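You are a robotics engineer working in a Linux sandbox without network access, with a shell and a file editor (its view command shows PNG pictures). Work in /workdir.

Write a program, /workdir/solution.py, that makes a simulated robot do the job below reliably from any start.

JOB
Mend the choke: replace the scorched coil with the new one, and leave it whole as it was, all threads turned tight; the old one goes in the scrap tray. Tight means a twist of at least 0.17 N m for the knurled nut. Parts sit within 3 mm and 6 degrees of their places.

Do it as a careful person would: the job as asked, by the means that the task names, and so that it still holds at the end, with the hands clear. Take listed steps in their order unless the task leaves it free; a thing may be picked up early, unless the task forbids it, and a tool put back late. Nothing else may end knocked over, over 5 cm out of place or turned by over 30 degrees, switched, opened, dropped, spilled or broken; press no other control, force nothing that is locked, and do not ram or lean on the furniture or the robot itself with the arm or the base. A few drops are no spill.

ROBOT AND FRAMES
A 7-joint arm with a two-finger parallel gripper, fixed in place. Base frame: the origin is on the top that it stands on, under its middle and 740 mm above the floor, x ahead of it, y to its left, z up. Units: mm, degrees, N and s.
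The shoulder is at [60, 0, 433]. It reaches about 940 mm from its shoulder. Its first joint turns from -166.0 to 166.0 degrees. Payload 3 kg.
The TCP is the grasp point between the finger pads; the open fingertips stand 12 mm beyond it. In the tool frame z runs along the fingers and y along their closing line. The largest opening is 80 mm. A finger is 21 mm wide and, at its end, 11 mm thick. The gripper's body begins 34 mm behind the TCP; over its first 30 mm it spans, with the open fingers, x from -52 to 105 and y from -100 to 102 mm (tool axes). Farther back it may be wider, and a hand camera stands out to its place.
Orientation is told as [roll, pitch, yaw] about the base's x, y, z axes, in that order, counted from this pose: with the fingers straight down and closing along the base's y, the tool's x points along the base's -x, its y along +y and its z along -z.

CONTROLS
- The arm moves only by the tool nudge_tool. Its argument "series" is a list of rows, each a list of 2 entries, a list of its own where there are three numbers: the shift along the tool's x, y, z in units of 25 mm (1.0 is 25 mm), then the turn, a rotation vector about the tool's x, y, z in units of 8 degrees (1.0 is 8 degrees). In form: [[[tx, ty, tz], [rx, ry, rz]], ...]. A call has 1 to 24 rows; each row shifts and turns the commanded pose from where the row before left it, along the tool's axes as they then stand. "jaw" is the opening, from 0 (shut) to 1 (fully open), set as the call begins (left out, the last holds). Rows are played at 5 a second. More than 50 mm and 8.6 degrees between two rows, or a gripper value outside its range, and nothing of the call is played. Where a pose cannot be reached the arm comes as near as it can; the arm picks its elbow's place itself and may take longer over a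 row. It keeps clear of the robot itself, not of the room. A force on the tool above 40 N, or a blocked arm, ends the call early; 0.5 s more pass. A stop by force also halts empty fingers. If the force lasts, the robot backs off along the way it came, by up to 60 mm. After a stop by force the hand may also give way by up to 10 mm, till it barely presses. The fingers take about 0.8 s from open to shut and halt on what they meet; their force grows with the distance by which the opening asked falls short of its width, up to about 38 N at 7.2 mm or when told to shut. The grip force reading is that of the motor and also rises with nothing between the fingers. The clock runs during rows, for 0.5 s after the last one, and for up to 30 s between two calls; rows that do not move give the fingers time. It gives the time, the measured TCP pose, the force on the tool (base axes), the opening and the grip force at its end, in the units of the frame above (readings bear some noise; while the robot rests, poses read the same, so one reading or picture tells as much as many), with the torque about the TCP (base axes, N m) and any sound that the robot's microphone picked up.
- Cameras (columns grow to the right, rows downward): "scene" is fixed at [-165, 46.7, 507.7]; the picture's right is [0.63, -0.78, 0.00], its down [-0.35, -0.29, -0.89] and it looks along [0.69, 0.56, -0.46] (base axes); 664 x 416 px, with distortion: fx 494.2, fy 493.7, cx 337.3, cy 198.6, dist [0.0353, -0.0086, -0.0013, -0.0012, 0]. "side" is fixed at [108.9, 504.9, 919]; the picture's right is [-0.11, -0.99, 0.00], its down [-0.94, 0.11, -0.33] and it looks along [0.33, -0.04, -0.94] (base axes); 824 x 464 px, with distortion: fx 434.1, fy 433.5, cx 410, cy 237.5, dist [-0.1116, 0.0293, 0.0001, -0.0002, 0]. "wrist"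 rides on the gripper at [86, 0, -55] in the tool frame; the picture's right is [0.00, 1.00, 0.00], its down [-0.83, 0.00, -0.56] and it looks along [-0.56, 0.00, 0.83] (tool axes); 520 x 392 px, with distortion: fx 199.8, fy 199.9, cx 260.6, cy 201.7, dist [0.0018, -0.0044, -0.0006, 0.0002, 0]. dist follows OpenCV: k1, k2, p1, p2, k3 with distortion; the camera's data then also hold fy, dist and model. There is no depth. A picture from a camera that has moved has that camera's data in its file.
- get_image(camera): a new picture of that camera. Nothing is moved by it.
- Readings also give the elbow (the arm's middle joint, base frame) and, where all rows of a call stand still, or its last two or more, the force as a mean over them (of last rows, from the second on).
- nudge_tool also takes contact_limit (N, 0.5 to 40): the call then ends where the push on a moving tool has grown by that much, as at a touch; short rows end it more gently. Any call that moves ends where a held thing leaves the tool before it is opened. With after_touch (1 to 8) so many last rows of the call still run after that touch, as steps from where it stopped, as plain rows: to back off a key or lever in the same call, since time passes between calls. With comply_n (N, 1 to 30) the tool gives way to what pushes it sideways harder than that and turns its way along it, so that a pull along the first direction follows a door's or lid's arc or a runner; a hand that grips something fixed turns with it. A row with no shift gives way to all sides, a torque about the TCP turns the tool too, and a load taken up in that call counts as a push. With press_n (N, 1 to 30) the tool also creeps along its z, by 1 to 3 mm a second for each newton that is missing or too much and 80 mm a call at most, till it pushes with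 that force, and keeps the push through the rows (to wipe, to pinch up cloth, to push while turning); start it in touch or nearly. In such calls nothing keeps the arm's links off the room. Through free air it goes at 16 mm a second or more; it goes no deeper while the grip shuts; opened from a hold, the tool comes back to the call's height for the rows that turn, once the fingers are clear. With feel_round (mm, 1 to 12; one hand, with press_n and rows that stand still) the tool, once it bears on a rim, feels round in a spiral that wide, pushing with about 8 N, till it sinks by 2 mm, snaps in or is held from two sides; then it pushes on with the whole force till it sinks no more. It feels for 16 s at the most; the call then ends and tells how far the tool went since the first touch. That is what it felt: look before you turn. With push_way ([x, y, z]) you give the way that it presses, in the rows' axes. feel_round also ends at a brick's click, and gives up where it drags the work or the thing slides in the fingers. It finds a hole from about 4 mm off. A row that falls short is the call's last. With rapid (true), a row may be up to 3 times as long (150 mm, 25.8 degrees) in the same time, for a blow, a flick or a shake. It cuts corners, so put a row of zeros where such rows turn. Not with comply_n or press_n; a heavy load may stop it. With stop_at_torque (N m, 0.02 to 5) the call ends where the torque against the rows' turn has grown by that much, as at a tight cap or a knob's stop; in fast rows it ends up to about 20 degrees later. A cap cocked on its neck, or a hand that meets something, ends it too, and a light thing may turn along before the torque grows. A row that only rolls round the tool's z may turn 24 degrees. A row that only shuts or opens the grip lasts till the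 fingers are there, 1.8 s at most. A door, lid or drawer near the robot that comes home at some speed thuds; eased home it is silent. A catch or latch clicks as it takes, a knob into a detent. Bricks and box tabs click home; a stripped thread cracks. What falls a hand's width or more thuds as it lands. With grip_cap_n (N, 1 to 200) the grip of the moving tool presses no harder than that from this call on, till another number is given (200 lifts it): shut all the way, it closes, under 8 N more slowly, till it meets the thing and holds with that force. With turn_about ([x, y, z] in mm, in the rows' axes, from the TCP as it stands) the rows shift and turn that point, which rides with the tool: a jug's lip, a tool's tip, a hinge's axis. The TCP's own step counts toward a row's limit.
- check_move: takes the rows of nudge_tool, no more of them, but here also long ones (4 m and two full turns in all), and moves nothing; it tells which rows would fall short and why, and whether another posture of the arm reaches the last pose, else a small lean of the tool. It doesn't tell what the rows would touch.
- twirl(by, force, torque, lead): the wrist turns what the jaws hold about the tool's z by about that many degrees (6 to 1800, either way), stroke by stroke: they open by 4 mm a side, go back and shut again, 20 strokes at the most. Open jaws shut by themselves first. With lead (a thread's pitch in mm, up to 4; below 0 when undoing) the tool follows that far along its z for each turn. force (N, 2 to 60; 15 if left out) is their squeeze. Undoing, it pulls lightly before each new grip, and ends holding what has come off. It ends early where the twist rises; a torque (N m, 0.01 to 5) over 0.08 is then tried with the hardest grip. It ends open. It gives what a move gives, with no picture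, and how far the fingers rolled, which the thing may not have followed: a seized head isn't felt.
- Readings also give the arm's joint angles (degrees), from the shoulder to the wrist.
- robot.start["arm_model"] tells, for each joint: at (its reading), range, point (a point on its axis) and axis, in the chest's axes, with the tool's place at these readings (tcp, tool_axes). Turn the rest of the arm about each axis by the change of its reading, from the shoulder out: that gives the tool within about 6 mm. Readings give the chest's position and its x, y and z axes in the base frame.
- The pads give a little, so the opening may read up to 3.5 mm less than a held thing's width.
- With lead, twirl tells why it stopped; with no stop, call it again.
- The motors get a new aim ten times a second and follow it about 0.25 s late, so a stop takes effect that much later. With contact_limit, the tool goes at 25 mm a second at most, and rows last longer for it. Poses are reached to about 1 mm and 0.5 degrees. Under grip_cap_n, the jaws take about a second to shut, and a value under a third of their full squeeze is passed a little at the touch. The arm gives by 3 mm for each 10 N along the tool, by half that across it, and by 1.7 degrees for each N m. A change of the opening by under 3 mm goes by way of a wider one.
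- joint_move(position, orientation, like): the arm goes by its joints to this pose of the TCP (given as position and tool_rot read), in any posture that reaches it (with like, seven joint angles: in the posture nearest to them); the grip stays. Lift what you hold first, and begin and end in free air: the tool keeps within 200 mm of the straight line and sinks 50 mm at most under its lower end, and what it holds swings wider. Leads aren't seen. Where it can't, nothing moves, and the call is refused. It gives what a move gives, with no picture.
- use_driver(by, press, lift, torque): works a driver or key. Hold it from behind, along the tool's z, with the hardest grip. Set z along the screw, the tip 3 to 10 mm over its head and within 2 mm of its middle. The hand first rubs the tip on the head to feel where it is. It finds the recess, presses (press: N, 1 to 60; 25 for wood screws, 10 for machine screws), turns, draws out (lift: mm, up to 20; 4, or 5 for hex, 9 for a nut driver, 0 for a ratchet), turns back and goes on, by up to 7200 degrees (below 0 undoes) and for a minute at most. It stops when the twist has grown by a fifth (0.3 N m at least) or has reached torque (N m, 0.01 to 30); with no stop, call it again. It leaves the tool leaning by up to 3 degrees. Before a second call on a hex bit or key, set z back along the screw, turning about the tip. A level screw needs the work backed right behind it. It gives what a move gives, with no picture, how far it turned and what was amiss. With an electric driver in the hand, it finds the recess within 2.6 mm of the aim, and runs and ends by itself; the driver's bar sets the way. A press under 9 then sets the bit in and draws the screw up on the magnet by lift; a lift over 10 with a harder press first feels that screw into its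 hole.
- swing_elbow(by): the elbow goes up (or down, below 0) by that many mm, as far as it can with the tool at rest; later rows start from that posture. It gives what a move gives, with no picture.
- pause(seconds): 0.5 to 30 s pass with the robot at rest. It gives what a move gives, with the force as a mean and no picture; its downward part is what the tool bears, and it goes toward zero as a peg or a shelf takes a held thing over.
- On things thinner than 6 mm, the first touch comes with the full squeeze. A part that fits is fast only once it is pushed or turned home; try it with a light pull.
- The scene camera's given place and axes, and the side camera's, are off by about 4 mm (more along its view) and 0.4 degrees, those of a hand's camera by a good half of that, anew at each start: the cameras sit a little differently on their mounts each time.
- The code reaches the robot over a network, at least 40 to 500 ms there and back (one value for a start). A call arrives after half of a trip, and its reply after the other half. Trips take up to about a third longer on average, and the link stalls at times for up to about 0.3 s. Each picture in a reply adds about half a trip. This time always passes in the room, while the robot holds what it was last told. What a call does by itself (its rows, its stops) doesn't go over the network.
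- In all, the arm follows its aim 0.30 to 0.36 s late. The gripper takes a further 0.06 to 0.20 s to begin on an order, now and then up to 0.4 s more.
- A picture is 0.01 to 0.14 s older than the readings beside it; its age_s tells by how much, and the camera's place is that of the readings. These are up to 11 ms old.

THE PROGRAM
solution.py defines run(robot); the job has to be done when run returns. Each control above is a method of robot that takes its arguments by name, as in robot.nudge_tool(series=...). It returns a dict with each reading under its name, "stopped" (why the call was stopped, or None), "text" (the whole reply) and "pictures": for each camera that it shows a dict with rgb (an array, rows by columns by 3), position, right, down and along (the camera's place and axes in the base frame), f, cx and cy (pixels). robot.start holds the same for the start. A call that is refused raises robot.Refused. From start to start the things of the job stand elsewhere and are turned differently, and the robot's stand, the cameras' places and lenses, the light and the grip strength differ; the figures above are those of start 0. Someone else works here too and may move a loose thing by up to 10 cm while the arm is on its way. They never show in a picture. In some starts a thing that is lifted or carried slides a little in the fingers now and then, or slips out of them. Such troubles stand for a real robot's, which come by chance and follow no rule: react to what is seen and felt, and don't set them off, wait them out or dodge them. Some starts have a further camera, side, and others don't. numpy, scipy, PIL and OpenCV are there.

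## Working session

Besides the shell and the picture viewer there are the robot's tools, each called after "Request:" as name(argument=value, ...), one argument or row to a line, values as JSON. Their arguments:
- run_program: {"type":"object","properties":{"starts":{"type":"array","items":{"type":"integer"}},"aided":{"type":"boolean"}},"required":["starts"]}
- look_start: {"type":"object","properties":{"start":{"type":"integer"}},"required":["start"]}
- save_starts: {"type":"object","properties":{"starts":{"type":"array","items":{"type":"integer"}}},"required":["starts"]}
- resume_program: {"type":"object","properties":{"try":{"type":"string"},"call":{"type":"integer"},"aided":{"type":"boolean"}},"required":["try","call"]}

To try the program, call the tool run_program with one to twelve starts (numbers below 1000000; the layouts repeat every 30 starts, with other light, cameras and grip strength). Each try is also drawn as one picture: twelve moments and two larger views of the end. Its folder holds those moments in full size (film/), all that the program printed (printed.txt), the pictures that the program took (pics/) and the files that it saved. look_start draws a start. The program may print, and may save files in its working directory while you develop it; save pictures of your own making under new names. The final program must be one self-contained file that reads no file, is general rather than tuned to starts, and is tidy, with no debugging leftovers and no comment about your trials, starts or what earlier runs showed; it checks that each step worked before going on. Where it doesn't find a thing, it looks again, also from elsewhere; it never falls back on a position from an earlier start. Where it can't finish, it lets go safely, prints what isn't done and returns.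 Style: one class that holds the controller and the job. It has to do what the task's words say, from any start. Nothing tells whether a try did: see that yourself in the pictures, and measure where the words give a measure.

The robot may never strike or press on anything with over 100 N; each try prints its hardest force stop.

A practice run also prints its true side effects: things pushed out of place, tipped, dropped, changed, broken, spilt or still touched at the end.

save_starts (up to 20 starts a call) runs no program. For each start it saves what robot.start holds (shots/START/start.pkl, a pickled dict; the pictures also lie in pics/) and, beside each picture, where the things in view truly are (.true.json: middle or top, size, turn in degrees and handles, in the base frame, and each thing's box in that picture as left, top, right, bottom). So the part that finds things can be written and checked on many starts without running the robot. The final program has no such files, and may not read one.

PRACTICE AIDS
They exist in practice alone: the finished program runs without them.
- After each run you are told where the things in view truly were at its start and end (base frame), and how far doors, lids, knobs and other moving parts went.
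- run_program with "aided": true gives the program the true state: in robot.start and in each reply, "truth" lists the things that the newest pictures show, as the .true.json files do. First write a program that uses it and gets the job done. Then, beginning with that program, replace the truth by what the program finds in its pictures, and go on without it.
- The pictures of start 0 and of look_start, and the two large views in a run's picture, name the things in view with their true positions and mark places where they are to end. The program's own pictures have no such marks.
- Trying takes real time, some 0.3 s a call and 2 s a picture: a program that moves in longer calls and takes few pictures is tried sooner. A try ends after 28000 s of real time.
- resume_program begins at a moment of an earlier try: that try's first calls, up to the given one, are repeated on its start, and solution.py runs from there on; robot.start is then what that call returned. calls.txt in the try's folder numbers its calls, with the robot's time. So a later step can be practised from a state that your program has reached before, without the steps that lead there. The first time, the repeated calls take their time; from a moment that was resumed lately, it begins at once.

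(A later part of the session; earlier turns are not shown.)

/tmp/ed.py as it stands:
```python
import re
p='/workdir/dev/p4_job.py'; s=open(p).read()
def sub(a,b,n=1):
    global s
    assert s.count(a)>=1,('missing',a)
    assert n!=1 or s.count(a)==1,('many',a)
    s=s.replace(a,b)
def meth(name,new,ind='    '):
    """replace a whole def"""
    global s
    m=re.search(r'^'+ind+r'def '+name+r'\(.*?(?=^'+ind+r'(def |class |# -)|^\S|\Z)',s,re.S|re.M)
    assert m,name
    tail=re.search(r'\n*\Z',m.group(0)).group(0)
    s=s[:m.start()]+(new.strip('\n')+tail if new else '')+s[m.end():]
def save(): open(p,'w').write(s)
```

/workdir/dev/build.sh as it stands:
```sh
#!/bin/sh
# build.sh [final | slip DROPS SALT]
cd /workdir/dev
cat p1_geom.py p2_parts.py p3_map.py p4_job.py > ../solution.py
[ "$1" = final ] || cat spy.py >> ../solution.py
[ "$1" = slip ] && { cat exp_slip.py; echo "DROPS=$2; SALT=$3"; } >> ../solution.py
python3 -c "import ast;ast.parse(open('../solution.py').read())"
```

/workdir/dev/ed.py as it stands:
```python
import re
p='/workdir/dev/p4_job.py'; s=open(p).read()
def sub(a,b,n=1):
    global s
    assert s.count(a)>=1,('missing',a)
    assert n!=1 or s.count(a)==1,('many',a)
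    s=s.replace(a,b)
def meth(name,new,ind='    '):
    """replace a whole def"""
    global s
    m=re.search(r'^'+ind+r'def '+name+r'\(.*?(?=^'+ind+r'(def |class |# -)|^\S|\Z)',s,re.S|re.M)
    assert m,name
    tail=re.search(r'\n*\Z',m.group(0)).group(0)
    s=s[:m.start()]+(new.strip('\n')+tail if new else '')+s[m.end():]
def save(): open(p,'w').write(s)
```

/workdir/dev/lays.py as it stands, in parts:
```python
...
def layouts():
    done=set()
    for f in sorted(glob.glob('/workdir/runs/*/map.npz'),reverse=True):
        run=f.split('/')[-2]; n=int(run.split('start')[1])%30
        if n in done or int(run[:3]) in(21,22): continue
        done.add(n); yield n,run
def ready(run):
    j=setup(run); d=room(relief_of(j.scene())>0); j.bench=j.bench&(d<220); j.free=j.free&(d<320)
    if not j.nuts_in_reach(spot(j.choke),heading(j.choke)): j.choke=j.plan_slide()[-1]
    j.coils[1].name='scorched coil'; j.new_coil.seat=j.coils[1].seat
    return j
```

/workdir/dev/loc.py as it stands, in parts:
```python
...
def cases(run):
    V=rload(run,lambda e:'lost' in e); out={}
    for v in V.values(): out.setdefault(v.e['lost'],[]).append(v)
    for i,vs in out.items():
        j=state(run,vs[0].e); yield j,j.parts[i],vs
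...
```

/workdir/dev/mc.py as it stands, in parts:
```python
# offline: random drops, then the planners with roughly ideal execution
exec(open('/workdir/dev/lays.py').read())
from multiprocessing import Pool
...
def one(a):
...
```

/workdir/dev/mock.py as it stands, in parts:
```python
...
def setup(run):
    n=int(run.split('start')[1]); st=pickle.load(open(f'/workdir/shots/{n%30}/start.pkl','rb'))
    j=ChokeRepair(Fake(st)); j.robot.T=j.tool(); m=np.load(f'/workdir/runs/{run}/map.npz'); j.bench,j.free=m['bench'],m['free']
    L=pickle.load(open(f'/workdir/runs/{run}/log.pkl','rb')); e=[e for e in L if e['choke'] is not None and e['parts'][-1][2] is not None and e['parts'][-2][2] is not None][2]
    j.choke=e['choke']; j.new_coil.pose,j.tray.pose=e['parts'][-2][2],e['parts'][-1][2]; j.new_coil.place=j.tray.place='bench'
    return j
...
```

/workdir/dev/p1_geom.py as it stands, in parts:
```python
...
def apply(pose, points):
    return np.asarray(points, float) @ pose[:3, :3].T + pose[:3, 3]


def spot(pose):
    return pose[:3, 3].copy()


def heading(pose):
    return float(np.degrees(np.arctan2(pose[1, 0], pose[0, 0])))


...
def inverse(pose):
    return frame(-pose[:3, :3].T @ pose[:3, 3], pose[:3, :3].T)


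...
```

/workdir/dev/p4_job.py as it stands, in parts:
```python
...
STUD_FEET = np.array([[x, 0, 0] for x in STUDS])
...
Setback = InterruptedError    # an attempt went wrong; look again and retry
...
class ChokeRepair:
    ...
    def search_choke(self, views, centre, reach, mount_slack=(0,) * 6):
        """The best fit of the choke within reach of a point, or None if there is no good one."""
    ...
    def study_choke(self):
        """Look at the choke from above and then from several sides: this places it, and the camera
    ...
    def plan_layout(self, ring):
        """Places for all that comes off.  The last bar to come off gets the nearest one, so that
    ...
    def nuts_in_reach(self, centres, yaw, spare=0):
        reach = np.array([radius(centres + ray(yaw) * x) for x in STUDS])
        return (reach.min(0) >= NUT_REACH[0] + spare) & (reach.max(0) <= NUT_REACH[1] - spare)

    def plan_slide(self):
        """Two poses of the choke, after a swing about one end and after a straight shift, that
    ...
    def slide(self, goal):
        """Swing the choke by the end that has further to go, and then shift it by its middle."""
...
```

```bash
cd /workdir; cat > /tmp/e6.py <<'EOF'
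exec(open('/workdir/dev/ed.py').read())
meth('check_choke','''
    def check_choke(self, view):
        """A setback, and a new study, if the picture does not show the choke where it was."""
        found = self.search_choke([view], spot(self.choke), 125)
        if found:
            feet = apply(inverse(self.choke) @ found.pose, STUD_FEET)
            if np.abs(feet - STUD_FEET).max() <= 2.5:
                return
        self.study_choke()
        raise Setback("the choke was not where it had been")
''')
save()
EOF
python3 /tmp/e6.py; sed -n 26,70p dev/mc.py; cat dev/lays.py | head -30; cat dev/loc.py | head -30; nproc
```

```text
            except RuntimeError: return log+'X',first
            log+='p' if d.gap else 't'
            rel=j.relief(p,0); own=apply(p.pose,p.points)+UP; c0=(look_up(rel,own)>own[:,2]).sum(); s=0*UP
            for f in np.linspace(0,rng.uniform(.7,1),30):
                if (look_up(rel,own+f*d.shift)>own[:,2]).sum()>c0+2: break
                s=f*d.shift
            w=apply(p.pose,p.waist)+s; ly=p.round and tilt(p.pose)>45
            note(j,p,rest(j,p,w,heading(p.pose@frame(UP*0,turn([0,-90*ly,0])))+rng.normal(0,4),rng,ly,False)); continue
        if g.kind=='usual': return log+'U',first
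        log+=g.kind[0]; p.tried.append(g.hand); ih=inverse(g.hand)@g.pose
        T=standing(p,ih,spot(p.park),heading(p.park))@ih
        if tilt(T)<(40 if not p.threaded else 33): note(j,p,upright(spot(p.park),heading(T)))
        else: note(j,p,rest(j,p,spot(p.park),np.degrees(np.arctan2(T[1,2],T[0,2])),rng,True,False))
    return log+'X',first
def one(a):
    n,run=a; j=ready(run); rng=np.random.default_rng(n+100*SEED); ring=j.rings[1]; out=[]
    if MODE=='old':
        j.lanes=lambda part:np.zeros(GRID.shape[:2],np.uint8)
        for p in (*j.bars,ring,*j.nuts): p.park=j.plan_parking(p,inverse(p.grip),spot(j.seat_of(p)),j.seat_yaws(p))
    else: j.plan_layout(ring)
    order=[*j.nuts,*j.bars,ring,j.coils[1],j.new_coil]; parks={id(p):p.park for p in order}; coil=j.new_coil.pose
    for k in range(N):
        i=[2,3,4,4,3,0,1,5,6,7][(k+n)%10] if SEED<10 else [2,3,4][k%3]; p=order[i]
        for m,q in enumerate(order): q.park=parks[id(q)]; q.tried=[]; q.place,q.pose=('bench',q.park) if m<i else ('seat',None)
        j.new_coil.place,j.new_coil.pose='bench',coil
        if i==7: order[6].place,order[6].pose='tray',raised(j.tray.pose,4)
        end=p.park if i<6 else (j.tray.pose,coil)[i-6]; u=rng.uniform(.1,1); p.place='lost'
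        y0=heading(j.choke); c=spot(j.seat_of(p))*(1-u)+spot(end)*u+np.r_[rng.normal(0,30 if p.round else 8,2),0]
        if not look_up(j.bench,c): continue
        note(j,p,rest(j,p,c,rng.uniform(0,360) if p.round else y0+u*wrap(heading(end)-y0,180)+rng.normal(0,6),rng,p.round and p is not ring and rng.random()<.6))
        pickle.dump((j.choke,[(q.name,q.place,q.pose,q.park) for q in j.parts]),open(f'/tmp/mc/{MODE}_{n}_{k}.pkl','wb'))
        t=time.process_time(); log,im=episode(j,p,rng)
        out.append((n,k,p.name,log,time.process_time()-t,lab(np.hstack([im,plan_view(j,p,centre=spot(p.pose),size=300,span=260)]),f'{n}.{k} {p.name} {log}')))
    return out
if __name__=='__main__':
    os.makedirs('/tmp/mc',exist_ok=True)
    with Pool(2) as P: R=sum(P.map(one,sorted(layouts()),1),[])
    from collections import Counter
    for nm in sorted({r[2] for r in R}): print(nm,dict(Counter(r[3] for r in R if r[2]==nm).most_common()))
    print(len(R),'cases; cpu',np.mean([r[4] for r in R]).round(1),'dead ends',sum('X' in r[3] for r in R),'drags',sum(r[3].count('t')+r[3].count('p') for r in R))
    bad=sorted([r for r in R if 'X' in r[3] or len(r[3])>4],key=lambda r:'X' not in r[3])
    if bad: mont([r[5] for r in bad[:8]],2,f'/tmp/{MODE}.png')
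exec(open('/workdir/dev/cases.py').read())
import os
def layouts():
    done=set()
    for f in sorted(glob.glob('/workdir/runs/*/map.npz'),reverse=True):
        run=f.split('/')[-2]; n=int(run.split('start')[1])%30
        if n in done or int(run[:3]) in(21,22): continue
        done.add(n); yield n,run
def ready(run):
    j=setup(run); d=room(relief_of(j.scene())>0); j.bench=j.bench&(d<220); j.free=j.free&(d<320)
    if not j.nuts_in_reach(spot(j.choke),heading(j.choke)): j.choke=j.plan_slide()[-1]
    j.coils[1].name='scorched coil'; j.new_coil.seat=j.coils[1].seat
    return j
# offline test of locate on the drop runs
exec(open('/workdir/dev/mock.py').read())
import json,os
from PIL import Image
sys.path.insert(0,'/workdir/dev'); from mont import mont,lab
_src=open('/workdir/dev/vt.py').read(); exec(_src[_src.index('DOWN=np'):_src.index("exec(open('/workdir/dev/p2")])
_src=open('/workdir/dev/rl.py').read(); exec(_src[_src.index('def rload'):])
def state(run,e):
    j=setup(run); j.choke=e['choke']; j.mount=e['mount']
    for p,(n,pl,po,off) in zip(j.parts,e['parts']): p.name,p.place,p.pose,p.off=n,pl,po,off
    return j
def cases(run):
    V=rload(run,lambda e:'lost' in e); out={}
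    for v in V.values(): out.setdefault(v.e['lost'],[]).append(v)
    for i,vs in out.items():
        j=state(run,vs[0].e); yield j,j.parts[i],vs
def judge(part,pose,vs):
    names=[part.name] if 'coil' not in part.name else ['new coil','scorched coil']
    T=[t for v in vs for t in v.T if t['name'] in names]
    if not T: return 'unseen',False
    c=apply(pose,[0,0,part.height/2]); t=min(T,key=lambda t:np.linalg.norm(c-t['centre']))
    tl=t['tilt'] if part.threaded else min(t['tilt'],180-t['tilt']); my=tilt(pose) if part.threaded else min(tilt(pose),180-tilt(pose))
    ok=np.linalg.norm(c-t['centre'])<3.5 and abs(tl-my)<12
    return f"err {c-t['centre']} tilt {my:.0f}/{tl} z {t['centre'][2]:.0f}",ok
2
```

```bash
cd /workdir; cat > /tmp/eq.py <<'EOF'
import sys
ver=sys.argv[1]
src=open('/workdir/dev/mock.py').read().replace('/workdir/dev/p','/workdir/dev/'+ver+'p')
cs=open('/workdir/dev/cases.py').read().replace("exec(open('/workdir/dev/mock.py').read())",src)
ly=open('/workdir/dev/lays.py').read().replace("exec(open('/workdir/dev/cases.py').read())",cs)
mc=open('/workdir/dev/mc.py').read().replace("exec(open('/workdir/dev/lays.py').read())",ly).replace("if __name__=='__main__':","if 0:")
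sys.argv=['x','new','3','1']
exec(mc)
os.makedirs('/tmp/mc',exist_ok=True)
for n,run in sorted(layouts())[::3]:
    j=setup(run)
    if not j.nuts_in_reach(spot(j.choke),heading(j.choke)):
        G=j.plan_slide(); print(n,'slide',[spot(g) for g in G])
        j.haul=lambda way,al:print('  haul',spot(way[-1]),al)
        j.slide(G[-1])
    for r in one((n,run)): print(r[:4])
    j=ready(run); j.plan_layout(j.rings[1]); print([ (spot(p.park)[:2].tolist(),round(heading(p.park))) for p in j.parts if p.park is not None])
    sys.stdout.flush()
EOF
(python3 /tmp/eq.py old7/ > /tmp/eq_old.txt 2>&1 &  python3 /tmp/eq.py "" > /tmp/eq_new.txt 2>&1; wait); diff /tmp/eq_old.txt /tmp/eq_new.txt && echo same; wc -l /tmp/eq_new.txt; cut -c1-150 /tmp/eq_new.txt | head -30
```

```text
same
59 /tmp/eq_new.txt
0 slide [array([576. , 536.6,   0. ]), array([528. , 488.6,   0. ])]
  haul [525.1 485.7   0. ] 0
(0, 0, 'clamp bar', 'U')
(0, 1, 'insulating bar', 'tU')
(0, 2, 'iron yoke', 'sU')
[([400.0, 520.0], 123), ([460.0, 570.0], -18), ([360.0, 130.0], 137), ([240.0, 290.0], 17), ([380.0, 450.0], 32), ([420.0, 350.0], 37)]
3 slide [array([616.1, 454.4,   0. ]), array([592.1, 398.4,   0. ])]
  haul [590.5 394.8   0. ] 0
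(3, 0, 'iron yoke', 'tU')
(3, 1, 'insulating bar', 'U')
(3, 2, 'knurled nut', 'tssU')
[([430.0, 550.0], -122), ([470.0, 590.0], -121), ([250.0, 270.0], 71), ([410.0, 190.0], 41), ([490.0, 500.0], 56), ([380.0, 420.0], 76)]
6 slide [array([670.8, 419.8,   0. ]), array([630.8, 371.8,   0. ])]
  haul [672.7 419.    0. ] -65.0
  haul [630.5 367.8   0. ] 0
(6, 0, 'knurled nut', 'sU')
(6, 1, 'spacer ring', 'pU')
(6, 2, 'scorched coil', 'sU')
[([320.0, 250.0], -130), ([470.0, 560.0], -121), ([430.0, 170.0], 7), ([420.0, 460.0], 67), ([510.0, 480.0], 67), ([550.0, 410.0], -18)]
9 slide [array([644.5, 546.7,   0. ]), array([596.5, 490.7,   0. ])]
  haul [646.4 547.6   0. ] -65.0
  haul [597.6 486.9   0. ] 0
(9, 0, 'new coil', 'sU')
(9, 1, 'clamp bar', 'pttpttttttX')
(9, 2, 'insulating bar', 'U')
[([390.0, 520.0], 162), ([450.0, 580.0], 132), ([290.0, 270.0], 98), ([380.0, 240.0], 113), ([440.0, 490.0], 53), ([510.0, 460.0], 13)]
12 slide [array([ 85.6, 702.9,   0. ]), array([ 69.6, 694.9,   0. ])]
  haul [ 87.  701.4   0. ] 65.0
  haul [ 71.4 691.3   0. ] 0
(12, 0, 'iron yoke', 'tU')
```

```bash
cd /workdir; dev/build.sh; tail -5 solution.py
```

```text
    _f=open('log.txt','w'); t=time.process_time()
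    j=_job[0]=ChokeRepair(Spy(robot))
    try: j.run()
    except Exception: say(traceback.format_exc()); print(traceback.format_exc()[-600:])
    finally: pickle.dump(_log,open('log.pkl','wb')); say('cpu',time.process_time()-t)
```

Request:
run_program(
  starts=[60,61,62,63,64,65,66,67,68,69],
)

```text
start 60: the program ran to its end; ended at 0 s after 0 calls; force stops 0; side effects: none; picture: runs/038_start60/film.png
truly, at the start (base frame, mm): choke core middle [577.0, 536.0, 57.0], turned -103.0 degrees; red choke coil middle [590.0, 595.0, 39.0], turned -103.0 degrees; spacer ring middle [590.0, 595.0, 62.0], turned -103.0 degrees; new coil middle [278.0, 371.0, 17.0], turned -122.0 degrees; spacer ring middle [577.0, 536.0, 62.0], turned -103.0 degrees; blue choke coil middle [563.0, 478.0, 39.0], turned -103.0 degrees; spacer ring middle [563.0, 478.0, 62.0], turned -103.0 degrees; iron yoke middle [577.0, 536.0, 74.0], turned -103.0 degrees; insulating bar middle [577.0, 536.0, 86.0], turned -103.0 degrees; clamp bar middle [577.0, 536.0, 96.0], turned -103.0 degrees; knurled nut middle [600.0, 636.0, 111.0], turned -103.0 degrees; knurled nut middle [554.0, 437.0, 111.0], turned -103.0 degrees; scorched coil middle [577.0, 536.0, 39.0], turned -103.0 degrees; scrap tray top [372.0, 254.0, 4.0], turned 44.0 degrees; scrap tray middle [372.0, 254.0, 15.0], turned 44.0 degrees; leaflet middle [700.0, 269.0, 133.0], turned -128.0 degrees
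truly, at the end (base frame, mm): choke core middle [577.0, 536.0, 57.0], turned -103.0 degrees; red choke coil middle [590.0, 595.0, 39.0], turned -103.0 degrees; spacer ring middle [590.0, 595.0, 62.0], turned -103.0 degrees; new coil middle [278.0, 371.0, 17.0], turned -122.0 degrees; spacer ring middle [577.0, 536.0, 62.0], turned -103.0 degrees; blue choke coil middle [563.0, 478.0, 39.0], turned -103.0 degrees; spacer ring middle [563.0, 478.0, 62.0], turned -103.0 degrees; iron yoke middle [577.0, 536.0, 74.0], turned -103.0 degrees; insulating bar middle [577.0, 536.0, 86.0], turned -103.0 degrees; clamp bar middle [577.0, 536.0, 96.0], turned -103.0 degrees; knurled nut middle [600.0, 636.0, 111.0], turned -103.0 degrees; knurled nut middle [554.0, 437.0, 111.0], turned -103.0 degrees; scorched coil middle [577.0, 536.0, 39.0], turned -103.0 degrees; scrap tray top [372.0, 254.0, 4.0], turned 44.0 degrees; scrap tray middle [372.0, 254.0, 15.0], turned 44.0 degrees; leaflet middle [700.0, 269.0, 133.0], turned -128.0 degrees
 self.rise(390)
    ~~~~~~~~~^^^^^
  File "solution.py", line 894, in rise
    self.glide(lifted_to(self.aim, height), step=30 if self.held else 45)
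    ~~~~~~~~~~^^^^^^^^^^^^^^^^^^^^^^^^^^^^^^^^^^^^^^^^^^^^^^^^^^^^^^^^^^^
  File "solution.py", line 882, in glide
    self.sweep(route(self.aim, goal, step), **options)
               ~~~~~^^^^^^^^^^^^^^^^^^^^^^
  File "solution.py", line 720, in route
    length, angle = np.linalg.norm((last - first).reshape(2, 3), axis=1)
                                   ~~~~~~~~~~~~~~~~~~~~~~^^^^^^
ValueError: cannot reshape array of size 7 into shape (2,3)

start 61: the program ran to its end; ended at 0 s after 0 calls; force stops 0; side effects: none; picture: runs/038_start61/film.png
truly, at the start (base frame, mm): choke core middle [507.0, 514.0, 57.0], turned -151.0 degrees; red choke coil middle [560.0, 543.0, 39.0], turned -151.0 degrees; spacer ring middle [560.0, 543.0, 62.0], turned -151.0 degrees; new coil middle [313.0, 358.0, 17.0], turned -62.0 degrees; spacer ring middle [507.0, 514.0, 62.0], turned -151.0 degrees; blue choke coil middle [455.0, 485.0, 39.0], turned -151.0 degrees; spacer ring middle [455.0, 485.0, 62.0], turned -151.0 degrees; iron yoke middle [507.0, 514.0, 74.0], turned -151.0 degrees; insulating bar middle [507.0, 514.0, 86.0], turned -151.0 degrees; clamp bar middle [507.0, 514.0, 96.0], turned -151.0 degrees; knurled nut middle [597.0, 563.0, 111.0], turned -151.0 degrees; knurled nut middle [418.0, 465.0, 111.0], turned -151.0 degrees; scorched coil middle [507.0, 514.0, 39.0], turned -151.0 degrees; scrap tray top [389.0, 220.0, 4.0], turned -150.0 degrees
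truly, at the end (base frame, mm): choke core middle [507.0, 514.0, 57.0], turned -151.0 degrees; red choke coil middle [560.0, 543.0, 39.0], turned -151.0 degrees; spacer ring middle [560.0, 543.0, 62.0], turned -151.0 degrees; new coil middle [313.0, 358.0, 17.0], turned -62.0 degrees; spacer ring middle [507.0, 514.0, 62.0], turned -151.0 degrees; blue choke coil middle [455.0, 485.0, 39.0], turned -151.0 degrees; spacer ring middle [455.0, 485.0, 62.0], turned -151.0 degrees; iron yoke middle [507.0, 514.0, 74.0], turned -151.0 degrees; insulating bar middle [507.0, 514.0, 86.0], turned -151.0 degrees; clamp bar middle [507.0, 514.0, 96.0], turned -151.0 degrees; knurled nut middle [597.0, 563.0, 111.0], turned -151.0 degrees; knurled nut middle [418.0, 465.0, 111.0], turned -151.0 degrees; scorched coil middle [507.0, 514.0, 39.0], turned -151.0 degrees; scrap tray top [389.0, 220.0, 4.0], turned -150.0 degrees
 self.rise(390)
    ~~~~~~~~~^^^^^
  File "solution.py", line 894, in rise
    self.glide(lifted_to(self.aim, height), step=30 if self.held else 45)
    ~~~~~~~~~~^^^^^^^^^^^^^^^^^^^^^^^^^^^^^^^^^^^^^^^^^^^^^^^^^^^^^^^^^^^
  File "solution.py", line 882, in glide
    self.sweep(route(self.aim, goal, step), **options)
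               ~~~~~^^^^^^^^^^^^^^^^^^^^^^
  File "solution.py", line 720, in route
    length, angle = np.linalg.norm((last - first).reshape(2, 3), axis=1)
                                   ~~~~~~~~~~~~~~~~~~~~~~^^^^^^
ValueError: cannot reshape array of size 7 into shape (2,3)

start 62: the program ran to its end; ended at 0 s after 0 calls; force stops 0; side effects: none; picture: runs/038_start62/film.png
truly, at the start (base frame, mm): choke core middle [601.0, 444.0, 57.0], turned -100.0 degrees; red choke coil middle [611.0, 503.0, 39.0], turned -100.0 degrees; spacer ring middle [611.0, 503.0, 62.0], turned -100.0 degrees; new coil middle [356.0, 446.0, 17.0], turned 36.0 degrees; spacer ring middle [601.0, 444.0, 62.0], turned -100.0 degrees; blue choke coil middle [590.0, 385.0, 39.0], turned -100.0 degrees; spacer ring middle [590.0, 385.0, 62.0], turned -100.0 degrees; iron yoke middle [601.0, 444.0, 74.0], turned -100.0 degrees; insulating bar middle [601.0, 444.0, 86.0], turned -100.0 degrees; clamp bar middle [601.0, 444.0, 96.0], turned -100.0 degrees; knurled nut middle [618.0, 545.0, 111.0], turned -100.0 degrees; knurled nut middle [583.0, 344.0, 111.0], turned -100.0 degrees; scorched coil middle [601.0, 444.0, 39.0], turned -100.0 degrees; scrap tray top [343.0, 270.0, 4.0], turned -96.0 degrees
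truly, at the end (base frame, mm): choke core middle [601.0, 444.0, 57.0], turned -100.0 degrees; red choke coil middle [611.0, 503.0, 39.0], turned -100.0 degrees; spacer ring middle [611.0, 503.0, 62.0], turned -100.0 degrees; new coil middle [356.0, 446.0, 17.0], turned 36.0 degrees; spacer ring middle [601.0, 444.0, 62.0], turned -100.0 degrees; blue choke coil middle [590.0, 385.0, 39.0], turned -100.0 degrees; spacer ring middle [590.0, 385.0, 62.0], turned -100.0 degrees; iron yoke middle [601.0, 444.0, 74.0], turned -100.0 degrees; insulating bar middle [601.0, 444.0, 86.0], turned -100.0 degrees; clamp bar middle [601.0, 444.0, 96.0], turned -100.0 degrees; knurled nut middle [618.0, 545.0, 111.0], turned -100.0 degrees; knurled nut middle [583.0, 344.0, 111.0], turned -100.0 degrees; scorched coil middle [601.0, 444.0, 39.0], turned -100.0 degrees; scrap tray top [343.0, 270.0, 4.0], turned -96.0 degrees
 self.rise(390)
    ~~~~~~~~~^^^^^
  File "solution.py", line 894, in rise
    self.glide(lifted_to(self.aim, height), step=30 if self.held else 45)
    ~~~~~~~~~~^^^^^^^^^^^^^^^^^^^^^^^^^^^^^^^^^^^^^^^^^^^^^^^^^^^^^^^^^^^
  File "solution.py", line 882, in glide
    self.sweep(route(self.aim, goal, step), **options)
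               ~~~~~^^^^^^^^^^^^^^^^^^^^^^
  File "solution.py", line 720, in route
    length, angle = np.linalg.norm((last - first).reshape(2, 3), axis=1)
                                   ~~~~~~~~~~~~~~~~~~~~~~^^^^^^
ValueError: cannot reshape array of size 7 into shape (2,3)

start 63: the program ran to its end; ended at 3 s after 1 calls; force stops 0; side effects: none; picture: runs/038_start63/film.png
truly, at the start (base frame, mm): choke core middle [616.0, 456.0, 57.0], turned -140.0 degrees; red choke coil middle [661.0, 495.0, 39.0], turned -140.0 degrees; spacer ring middle [661.0, 495.0, 62.0], turned -140.0 degrees; new coil middle [406.0, 480.0, 17.0], turned 140.0 degrees; spacer ring middle [616.0, 456.0, 62.0], turned -140.0 degrees; blue choke coil middle [570.0, 417.0, 39.0], turned -140.0 degrees; spacer ring middle [570.0, 417.0, 62.0], turned -140.0 degrees; iron yoke middle [616.0, 456.0, 74.0], turned -140.0 degrees; insulating bar middle [616.0, 456.0, 86.0], turned -140.0 degrees; clamp bar middle [616.0, 456.0, 96.0], turned -140.0 degrees; knurled nut middle [693.0, 522.0, 111.0], turned -140.0 degrees; knurled nut middle [538.0, 390.0, 111.0], turned -140.0 degrees; scorched coil middle [616.0, 456.0, 39.0], turned -140.0 degrees; scrap tray top [382.0, 326.0, 4.0], turned 82.0 degrees; parts bin middle [520.0, -95.0, 45.0], turned -135.0 degrees; cable tie packet middle [534.0, -109.0, 30.0], turned -139.0 degrees
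truly, at the end (base frame, mm): choke core middle [616.0, 456.0, 57.0], turned -140.0 degrees; red choke coil middle [661.0, 495.0, 39.0], turned -140.0 degrees; spacer ring middle [661.0, 495.0, 62.0], turned -140.0 degrees; new coil middle [406.0, 480.0, 17.0], turned 140.0 degrees; spacer ring middle [616.0, 456.0, 62.0], turned -140.0 degrees; blue choke coil middle [570.0, 417.0, 39.0], turned -140.0 degrees; spacer ring middle [570.0, 417.0, 62.0], turned -140.0 degrees; iron yoke middle [616.0, 456.0, 74.0], turned -140.0 degrees; insulating bar middle [616.0, 456.0, 86.0], turned -140.0 degrees; clamp bar middle [616.0, 456.0, 96.0], turned -140.0 degrees; knurled nut middle [693.0, 522.0, 111.0], turned -140.0 degrees; knurled nut middle [538.0, 390.0, 111.0], turned -140.0 degrees; scorched coil middle [616.0, 456.0, 39.0], turned -140.0 degrees; scrap tray top [382.0, 326.0, 4.0], turned 82.0 degrees; scrap tray middle [382.0, 326.0, 15.0], turned 82.0 degrees
look_round
    self.travel(hand_at(point, yaw), jaw=1)
    ~~~~~~~~~~~^^^^^^^^^^^^^^^^^^^^^^^^^^^^
  File "solution.py", line 967, in travel
    self.glide(goal, step=30, **options)
    ~~~~~~~~~~^^^^^^^^^^^^^^^^^^^^^^^^^^
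  File "solution.py", line 882, in glide
    self.sweep(route(self.aim, goal, step), **options)
               ~~~~~^^^^^^^^^^^^^^^^^^^^^^
  File "solution.py", line 720, in route
    length, angle = np.linalg.norm((last - first).reshape(2, 3), axis=1)
                                   ~~~~~~~~~~~~~~~~~~~~~~^^^^^^
ValueError: cannot reshape array of size 7 into shape (2,3)

start 64: the program ran to its end; ended at 0 s after 0 calls; force stops 0; side effects: none; picture: runs/038_start64/film.png
truly, at the start (base frame, mm): choke core middle [343.0, 49.0, 57.0], turned 43.0 degrees; red choke coil middle [299.0, 8.0, 39.0], turned 43.0 degrees; spacer ring middle [299.0, 8.0, 62.0], turned 43.0 degrees; new coil middle [579.0, 32.0, 17.0], turned 33.0 degrees; spacer ring middle [343.0, 49.0, 62.0], turned 43.0 degrees; blue choke coil middle [387.0, 90.0, 39.0], turned 43.0 degrees; spacer ring middle [387.0, 90.0, 62.0], turned 43.0 degrees; iron yoke middle [343.0, 49.0, 74.0], turned 43.0 degrees; insulating bar middle [343.0, 49.0, 86.0], turned 43.0 degrees; clamp bar middle [343.0, 49.0, 96.0], turned 43.0 degrees; knurled nut middle [269.0, -20.0, 111.0], turned 43.0 degrees; knurled nut middle [418.0, 118.0, 111.0], turned 43.0 degrees; scorched coil middle [343.0, 49.0, 39.0], turned 43.0 degrees; scrap tray top [771.0, 29.0, 4.0], turned 10.0 degrees; leaflet middle [539.0, 350.0, 133.0], turned -11.0 degrees; wire reel middle [60.0, 450.0, 40.0], turned 20.0 degrees
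truly, at the end (base frame, mm): choke core middle [343.0, 49.0, 57.0], turned 43.0 degrees; red choke coil middle [299.0, 8.0, 39.0], turned 43.0 degrees; spacer ring middle [299.0, 8.0, 62.0], turned 43.0 degrees; new coil middle [579.0, 32.0, 17.0], turned 33.0 degrees; spacer ring middle [343.0, 49.0, 62.0], turned 43.0 degrees; blue choke coil middle [387.0, 90.0, 39.0], turned 43.0 degrees; spacer ring middle [387.0, 90.0, 62.0], turned 43.0 degrees; iron yoke middle [343.0, 49.0, 74.0], turned 43.0 degrees; insulating bar middle [343.0, 49.0, 86.0], turned 43.0 degrees; clamp bar middle [343.0, 49.0, 96.0], turned 43.0 degrees; knurled nut middle [269.0, -20.0, 111.0], turned 43.0 degrees; knurled nut middle [418.0, 118.0, 111.0], turned 43.0 degrees; scorched coil middle [343.0, 49.0, 39.0], turned 43.0 degrees; scrap tray top [771.0, 29.0, 4.0], turned 10.0 degrees; leaflet middle [539.0, 350.0, 133.0], turned -11.0 degrees; wire reel middle [60.0, 450.0, 40.0], turned 20.0 degrees
 self.rise(390)
    ~~~~~~~~~^^^^^
  File "solution.py", line 894, in rise
    self.glide(lifted_to(self.aim, height), step=30 if self.held else 45)
    ~~~~~~~~~~^^^^^^^^^^^^^^^^^^^^^^^^^^^^^^^^^^^^^^^^^^^^^^^^^^^^^^^^^^^
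  File "solution.py", line 882, in glide
    self.sweep(route(self.aim, goal, step), **options)
               ~~~~~^^^^^^^^^^^^^^^^^^^^^^
  File "solution.py", line 720, in route
    length, angle = np.linalg.norm((last - first).reshape(2, 3), axis=1)
                                   ~~~~~~~~~~~~~~~~~~~~~~^^^^^^
ValueError: cannot reshape array of size 7 into shape (2,3)

start 65: the program ran to its end; ended at 2 s after 1 calls; force stops 0; side effects: none; picture: runs/038_start65/film.png
truly, at the start (base frame, mm): choke core middle [575.0, 450.0, 57.0], turned -139.0 degrees; red choke coil middle [621.0, 489.0, 39.0], turned -139.0 degrees; spacer ring middle [621.0, 489.0, 62.0], turned -139.0 degrees; new coil middle [372.0, 396.0, 17.0], turned -15.0 degrees; spacer ring middle [575.0, 450.0, 62.0], turned -139.0 degrees; blue choke coil middle [530.0, 411.0, 39.0], turned -139.0 degrees; spacer ring middle [530.0, 411.0, 62.0], turned -139.0 degrees; iron yoke middle [575.0, 450.0, 74.0], turned -139.0 degrees; insulating bar middle [575.0, 450.0, 86.0], turned -139.0 degrees; clamp bar middle [575.0, 450.0, 96.0], turned -139.0 degrees; knurled nut middle [653.0, 517.0, 111.0], turned -139.0 degrees; knurled nut middle [498.0, 384.0, 111.0], turned -139.0 degrees; scorched coil middle [575.0, 450.0, 39.0], turned -139.0 degrees; scrap tray top [404.0, 230.0, 4.0], turned -162.0 degrees; scrap tray middle [404.0, 230.0, 15.0], turned -162.0 degrees
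truly, at the end (base frame, mm): choke core middle [575.0, 450.0, 57.0], turned -139.0 degrees; red choke coil middle [621.0, 489.0, 39.0], turned -139.0 degrees; spacer ring middle [621.0, 489.0, 62.0], turned -139.0 degrees; new coil middle [372.0, 396.0, 17.0], turned -15.0 degrees; spacer ring middle [575.0, 450.0, 62.0], turned -139.0 degrees; blue choke coil middle [530.0, 411.0, 39.0], turned -139.0 degrees; spacer ring middle [530.0, 411.0, 62.0], turned -139.0 degrees; iron yoke middle [575.0, 450.0, 74.0], turned -139.0 degrees; insulating bar middle [575.0, 450.0, 86.0], turned -139.0 degrees; clamp bar middle [575.0, 450.0, 96.0], turned -139.0 degrees; knurled nut middle [653.0, 517.0, 111.0], turned -139.0 degrees; knurled nut middle [498.0, 384.0, 111.0], turned -139.0 degrees; scorched coil middle [575.0, 450.0, 39.0], turned -139.0 degrees; scrap tray top [404.0, 230.0, 4.0], turned -162.0 degrees; scrap tray middle [404.0, 230.0, 15.0], turned -162.0 degrees
look_round
    self.travel(hand_at(point, yaw), jaw=1)
    ~~~~~~~~~~~^^^^^^^^^^^^^^^^^^^^^^^^^^^^
  File "solution.py", line 967, in travel
    self.glide(goal, step=30, **options)
    ~~~~~~~~~~^^^^^^^^^^^^^^^^^^^^^^^^^^
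  File "solution.py", line 882, in glide
    self.sweep(route(self.aim, goal, step), **options)
               ~~~~~^^^^^^^^^^^^^^^^^^^^^^
  File "solution.py", line 720, in route
    length, angle = np.linalg.norm((last - first).reshape(2, 3), axis=1)
                                   ~~~~~~~~~~~~~~~~~~~~~~^^^^^^
ValueError: cannot reshape array of size 7 into shape (2,3)

start 66: the program ran to its end; ended at 0 s after 0 calls; force stops 0; side effects: none; picture: runs/038_start66/film.png
truly, at the start (base frame, mm): choke core middle [636.0, 442.0, 57.0], turned -132.0 degrees; red choke coil middle [676.0, 486.0, 39.0], turned -132.0 degrees; spacer ring middle [676.0, 486.0, 62.0], turned -132.0 degrees; new coil middle [325.0, 340.0, 17.0], turned -102.0 degrees; spacer ring middle [636.0, 442.0, 62.0], turned -132.0 degrees; blue choke coil middle [595.0, 398.0, 39.0], turned -132.0 degrees; spacer ring middle [595.0, 398.0, 62.0], turned -132.0 degrees; iron yoke middle [636.0, 442.0, 74.0], turned -132.0 degrees; insulating bar middle [636.0, 442.0, 86.0], turned -132.0 degrees; clamp bar middle [636.0, 442.0, 96.0], turned -132.0 degrees; knurled nut middle [705.0, 517.0, 111.0], turned -132.0 degrees; knurled nut middle [567.0, 367.0, 111.0], turned -132.0 degrees; scorched coil middle [636.0, 442.0, 39.0], turned -132.0 degrees; scrap tray top [459.0, 303.0, 4.0], turned -116.0 degrees; scrap tray middle [459.0, 303.0, 15.0], turned -116.0 degrees
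truly, at the end (base frame, mm): choke core middle [636.0, 442.0, 57.0], turned -132.0 degrees; red choke coil middle [676.0, 486.0, 39.0], turned -132.0 degrees; spacer ring middle [676.0, 486.0, 62.0], turned -132.0 degrees; new coil middle [325.0, 340.0, 17.0], turned -102.0 degrees; spacer ring middle [636.0, 442.0, 62.0], turned -132.0 degrees; blue choke coil middle [595.0, 398.0, 39.0], turned -132.0 degrees; spacer ring middle [595.0, 398.0, 62.0], turned -132.0 degrees; iron yoke middle [636.0, 442.0, 74.0], turned -132.0 degrees; insulating bar middle [636.0, 442.0, 86.0], turned -132.0 degrees; clamp bar middle [636.0, 442.0, 96.0], turned -132.0 degrees; knurled nut middle [705.0, 517.0, 111.0], turned -132.0 degrees; knurled nut middle [567.0, 367.0, 111.0], turned -132.0 degrees; scorched coil middle [636.0, 442.0, 39.0], turned -132.0 degrees; scrap tray top [459.0, 303.0, 4.0], turned -116.0 degrees; scrap tray middle [459.0, 303.0, 15.0], turned -116.0 degrees
 self.rise(390)
    ~~~~~~~~~^^^^^
  File "solution.py", line 894, in rise
    self.glide(lifted_to(self.aim, height), step=30 if self.held else 45)
    ~~~~~~~~~~^^^^^^^^^^^^^^^^^^^^^^^^^^^^^^^^^^^^^^^^^^^^^^^^^^^^^^^^^^^
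  File "solution.py", line 882, in glide
    self.sweep(route(self.aim, goal, step), **options)
               ~~~~~^^^^^^^^^^^^^^^^^^^^^^
  File "solution.py", line 720, in route
    length, angle = np.linalg.norm((last - first).reshape(2, 3), axis=1)
                                   ~~~~~~~~~~~~~~~~~~~~~~^^^^^^
ValueError: cannot reshape array of size 7 into shape (2,3)

start 67: the program ran to its end; ended at 0 s after 0 calls; force stops 0; side effects: none; picture: runs/038_start67/film.png
truly, at the start (base frame, mm): choke core middle [669.0, -39.0, 57.0], turned -140.0 degrees; red choke coil middle [714.0, 0.0, 39.0], turned -140.0 degrees; spacer ring middle [714.0, 0.0, 62.0], turned -140.0 degrees; new coil middle [379.0, 51.0, 17.0], turned -1.0 degrees; spacer ring middle [669.0, -39.0, 62.0], turned -140.0 degrees; blue choke coil middle [623.0, -78.0, 39.0], turned -140.0 degrees; spacer ring middle [623.0, -78.0, 62.0], turned -140.0 degrees; iron yoke middle [669.0, -39.0, 74.0], turned -140.0 degrees; insulating bar middle [669.0, -39.0, 86.0], turned -140.0 degrees; clamp bar middle [669.0, -39.0, 96.0], turned -140.0 degrees; knurled nut middle [746.0, 27.0, 111.0], turned -140.0 degrees; knurled nut middle [591.0, -105.0, 111.0], turned -140.0 degrees; scorched coil middle [669.0, -39.0, 39.0], turned -140.0 degrees; scrap tray top [204.0, -131.0, 4.0], turned -164.0 degrees
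truly, at the end (base frame, mm): choke core middle [669.0, -39.0, 57.0], turned -140.0 degrees; red choke coil middle [714.0, 0.0, 39.0], turned -140.0 degrees; spacer ring middle [714.0, 0.0, 62.0], turned -140.0 degrees; new coil middle [379.0, 51.0, 17.0], turned -1.0 degrees; spacer ring middle [669.0, -39.0, 62.0], turned -140.0 degrees; blue choke coil middle [623.0, -78.0, 39.0], turned -140.0 degrees; spacer ring middle [623.0, -78.0, 62.0], turned -140.0 degrees; iron yoke middle [669.0, -39.0, 74.0], turned -140.0 degrees; insulating bar middle [669.0, -39.0, 86.0], turned -140.0 degrees; clamp bar middle [669.0, -39.0, 96.0], turned -140.0 degrees; knurled nut middle [746.0, 27.0, 111.0], turned -140.0 degrees; knurled nut middle [591.0, -105.0, 111.0], turned -140.0 degrees; scorched coil middle [669.0, -39.0, 39.0], turned -140.0 degrees; scrap tray top [204.0, -131.0, 4.0], turned -164.0 degrees
 self.rise(390)
    ~~~~~~~~~^^^^^
  File "solution.py", line 894, in rise
    self.glide(lifted_to(self.aim, height), step=30 if self.held else 45)
    ~~~~~~~~~~^^^^^^^^^^^^^^^^^^^^^^^^^^^^^^^^^^^^^^^^^^^^^^^^^^^^^^^^^^^
  File "solution.py", line 882, in glide
    self.sweep(route(self.aim, goal, step), **options)
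               ~~~~~^^^^^^^^^^^^^^^^^^^^^^
  File "solution.py", line 720, in route
    length, angle = np.linalg.norm((last - first).reshape(2, 3), axis=1)
                                   ~~~~~~~~~~~~~~~~~~~~~~^^^^^^
ValueError: cannot reshape array of size 7 into shape (2,3)

start 68: the program ran to its end; ended at 0 s after 0 calls; force stops 0; side effects: none; picture: runs/038_start68/film.png
truly, at the start (base frame, mm): choke core middle [601.0, 452.0, 57.0], turned -78.0 degrees; red choke coil middle [589.0, 511.0, 39.0], turned -78.0 degrees; spacer ring middle [589.0, 511.0, 62.0], turned -78.0 degrees; new coil middle [368.0, 406.0, 17.0], turned -99.0 degrees; spacer ring middle [601.0, 452.0, 62.0], turned -78.0 degrees; blue choke coil middle [614.0, 393.0, 39.0], turned -78.0 degrees; spacer ring middle [614.0, 393.0, 62.0], turned -78.0 degrees; iron yoke middle [601.0, 452.0, 74.0], turned -78.0 degrees; insulating bar middle [601.0, 452.0, 86.0], turned -78.0 degrees; clamp bar middle [601.0, 452.0, 96.0], turned -78.0 degrees; knurled nut middle [580.0, 552.0, 111.0], turned -78.0 degrees; knurled nut middle [622.0, 352.0, 111.0], turned -78.0 degrees; scorched coil middle [601.0, 452.0, 39.0], turned -78.0 degrees; scrap tray top [444.0, 254.0, 4.0], turned -108.0 degrees; scrap tray middle [444.0, 254.0, 15.0], turned -108.0 degrees
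truly, at the end (base frame, mm): choke core middle [601.0, 452.0, 57.0], turned -78.0 degrees; red choke coil middle [589.0, 511.0, 39.0], turned -78.0 degrees; spacer ring middle [589.0, 511.0, 62.0], turned -78.0 degrees; new coil middle [368.0, 406.0, 17.0], turned -99.0 degrees; spacer ring middle [601.0, 452.0, 62.0], turned -78.0 degrees; blue choke coil middle [614.0, 393.0, 39.0], turned -78.0 degrees; spacer ring middle [614.0, 393.0, 62.0], turned -78.0 degrees; iron yoke middle [601.0, 452.0, 74.0], turned -78.0 degrees; insulating bar middle [601.0, 452.0, 86.0], turned -78.0 degrees; clamp bar middle [601.0, 452.0, 96.0], turned -78.0 degrees; knurled nut middle [580.0, 552.0, 111.0], turned -78.0 degrees; knurled nut middle [622.0, 352.0, 111.0], turned -78.0 degrees; scorched coil middle [601.0, 452.0, 39.0], turned -78.0 degrees; scrap tray top [444.0, 254.0, 4.0], turned -108.0 degrees; scrap tray middle [444.0, 254.0, 15.0], turned -108.0 degrees
 self.rise(390)
    ~~~~~~~~~^^^^^
  File "solution.py", line 894, in rise
    self.glide(lifted_to(self.aim, height), step=30 if self.held else 45)
    ~~~~~~~~~~^^^^^^^^^^^^^^^^^^^^^^^^^^^^^^^^^^^^^^^^^^^^^^^^^^^^^^^^^^^
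  File "solution.py", line 882, in glide
    self.sweep(route(self.aim, goal, step), **options)
               ~~~~~^^^^^^^^^^^^^^^^^^^^^^
  File "solution.py", line 720, in route
    length, angle = np.linalg.norm((last - first).reshape(2, 3), axis=1)
                                   ~~~~~~~~~~~~~~~~~~~~~~^^^^^^
ValueError: cannot reshape array of size 7 into shape (2,3)

start 69: the program ran to its end; ended at 0 s after 0 calls; force stops 0; side effects: none; picture: runs/038_start69/film.png
truly, at the start (base frame, mm): choke core middle [583.0, 538.0, 57.0], turned -97.0 degrees; red choke coil middle [590.0, 598.0, 39.0], turned -97.0 degrees; spacer ring middle [590.0, 598.0, 62.0], turned -97.0 degrees; new coil middle [335.0, 443.0, 17.0], turned -53.0 degrees; spacer ring middle [583.0, 538.0, 62.0], turned -97.0 degrees; blue choke coil middle [576.0, 479.0, 39.0], turned -97.0 degrees; spacer ring middle [576.0, 479.0, 62.0], turned -97.0 degrees; iron yoke middle [583.0, 538.0, 74.0], turned -97.0 degrees; insulating bar middle [583.0, 538.0, 86.0], turned -97.0 degrees; clamp bar middle [583.0, 538.0, 96.0], turned -97.0 degrees; knurled nut middle [595.0, 640.0, 111.0], turned -97.0 degrees; knurled nut middle [571.0, 437.0, 111.0], turned -97.0 degrees; scorched coil middle [583.0, 538.0, 39.0], turned -97.0 degrees; scrap tray top [466.0, 344.0, 4.0], turned -113.0 degrees
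truly, at the end (base frame, mm): choke core middle [583.0, 538.0, 57.0], turned -97.0 degrees; red choke coil middle [590.0, 598.0, 39.0], turned -97.0 degrees; spacer ring middle [590.0, 598.0, 62.0], turned -97.0 degrees; new coil middle [335.0, 443.0, 17.0], turned -53.0 degrees; spacer ring middle [583.0, 538.0, 62.0], turned -97.0 degrees; blue choke coil middle [576.0, 479.0, 39.0], turned -97.0 degrees; spacer ring middle [576.0, 479.0, 62.0], turned -97.0 degrees; iron yoke middle [583.0, 538.0, 74.0], turned -97.0 degrees; insulating bar middle [583.0, 538.0, 86.0], turned -97.0 degrees; clamp bar middle [583.0, 538.0, 96.0], turned -97.0 degrees; knurled nut middle [595.0, 640.0, 111.0], turned -97.0 degrees; knurled nut middle [571.0, 437.0, 111.0], turned -97.0 degrees; scorched coil middle [583.0, 538.0, 39.0], turned -97.0 degrees; scrap tray top [466.0, 344.0, 4.0], turned -113.0 degrees
 self.rise(390)
    ~~~~~~~~~^^^^^
  File "solution.py", line 894, in rise
    self.glide(lifted_to(self.aim, height), step=30 if self.held else 45)
    ~~~~~~~~~~^^^^^^^^^^^^^^^^^^^^^^^^^^^^^^^^^^^^^^^^^^^^^^^^^^^^^^^^^^^
  File "solution.py", line 882, in glide
    self.sweep(route(self.aim, goal, step), **options)
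               ~~~~~^^^^^^^^^^^^^^^^^^^^^^
  File "solution.py", line 720, in route
    length, angle = np.linalg.norm((last - first).reshape(2, 3), axis=1)
                                   ~~~~~~~~~~~~~~~~~~~~~~^^^^^^
ValueError: cannot reshape array of size 7 into shape (2,3)
```

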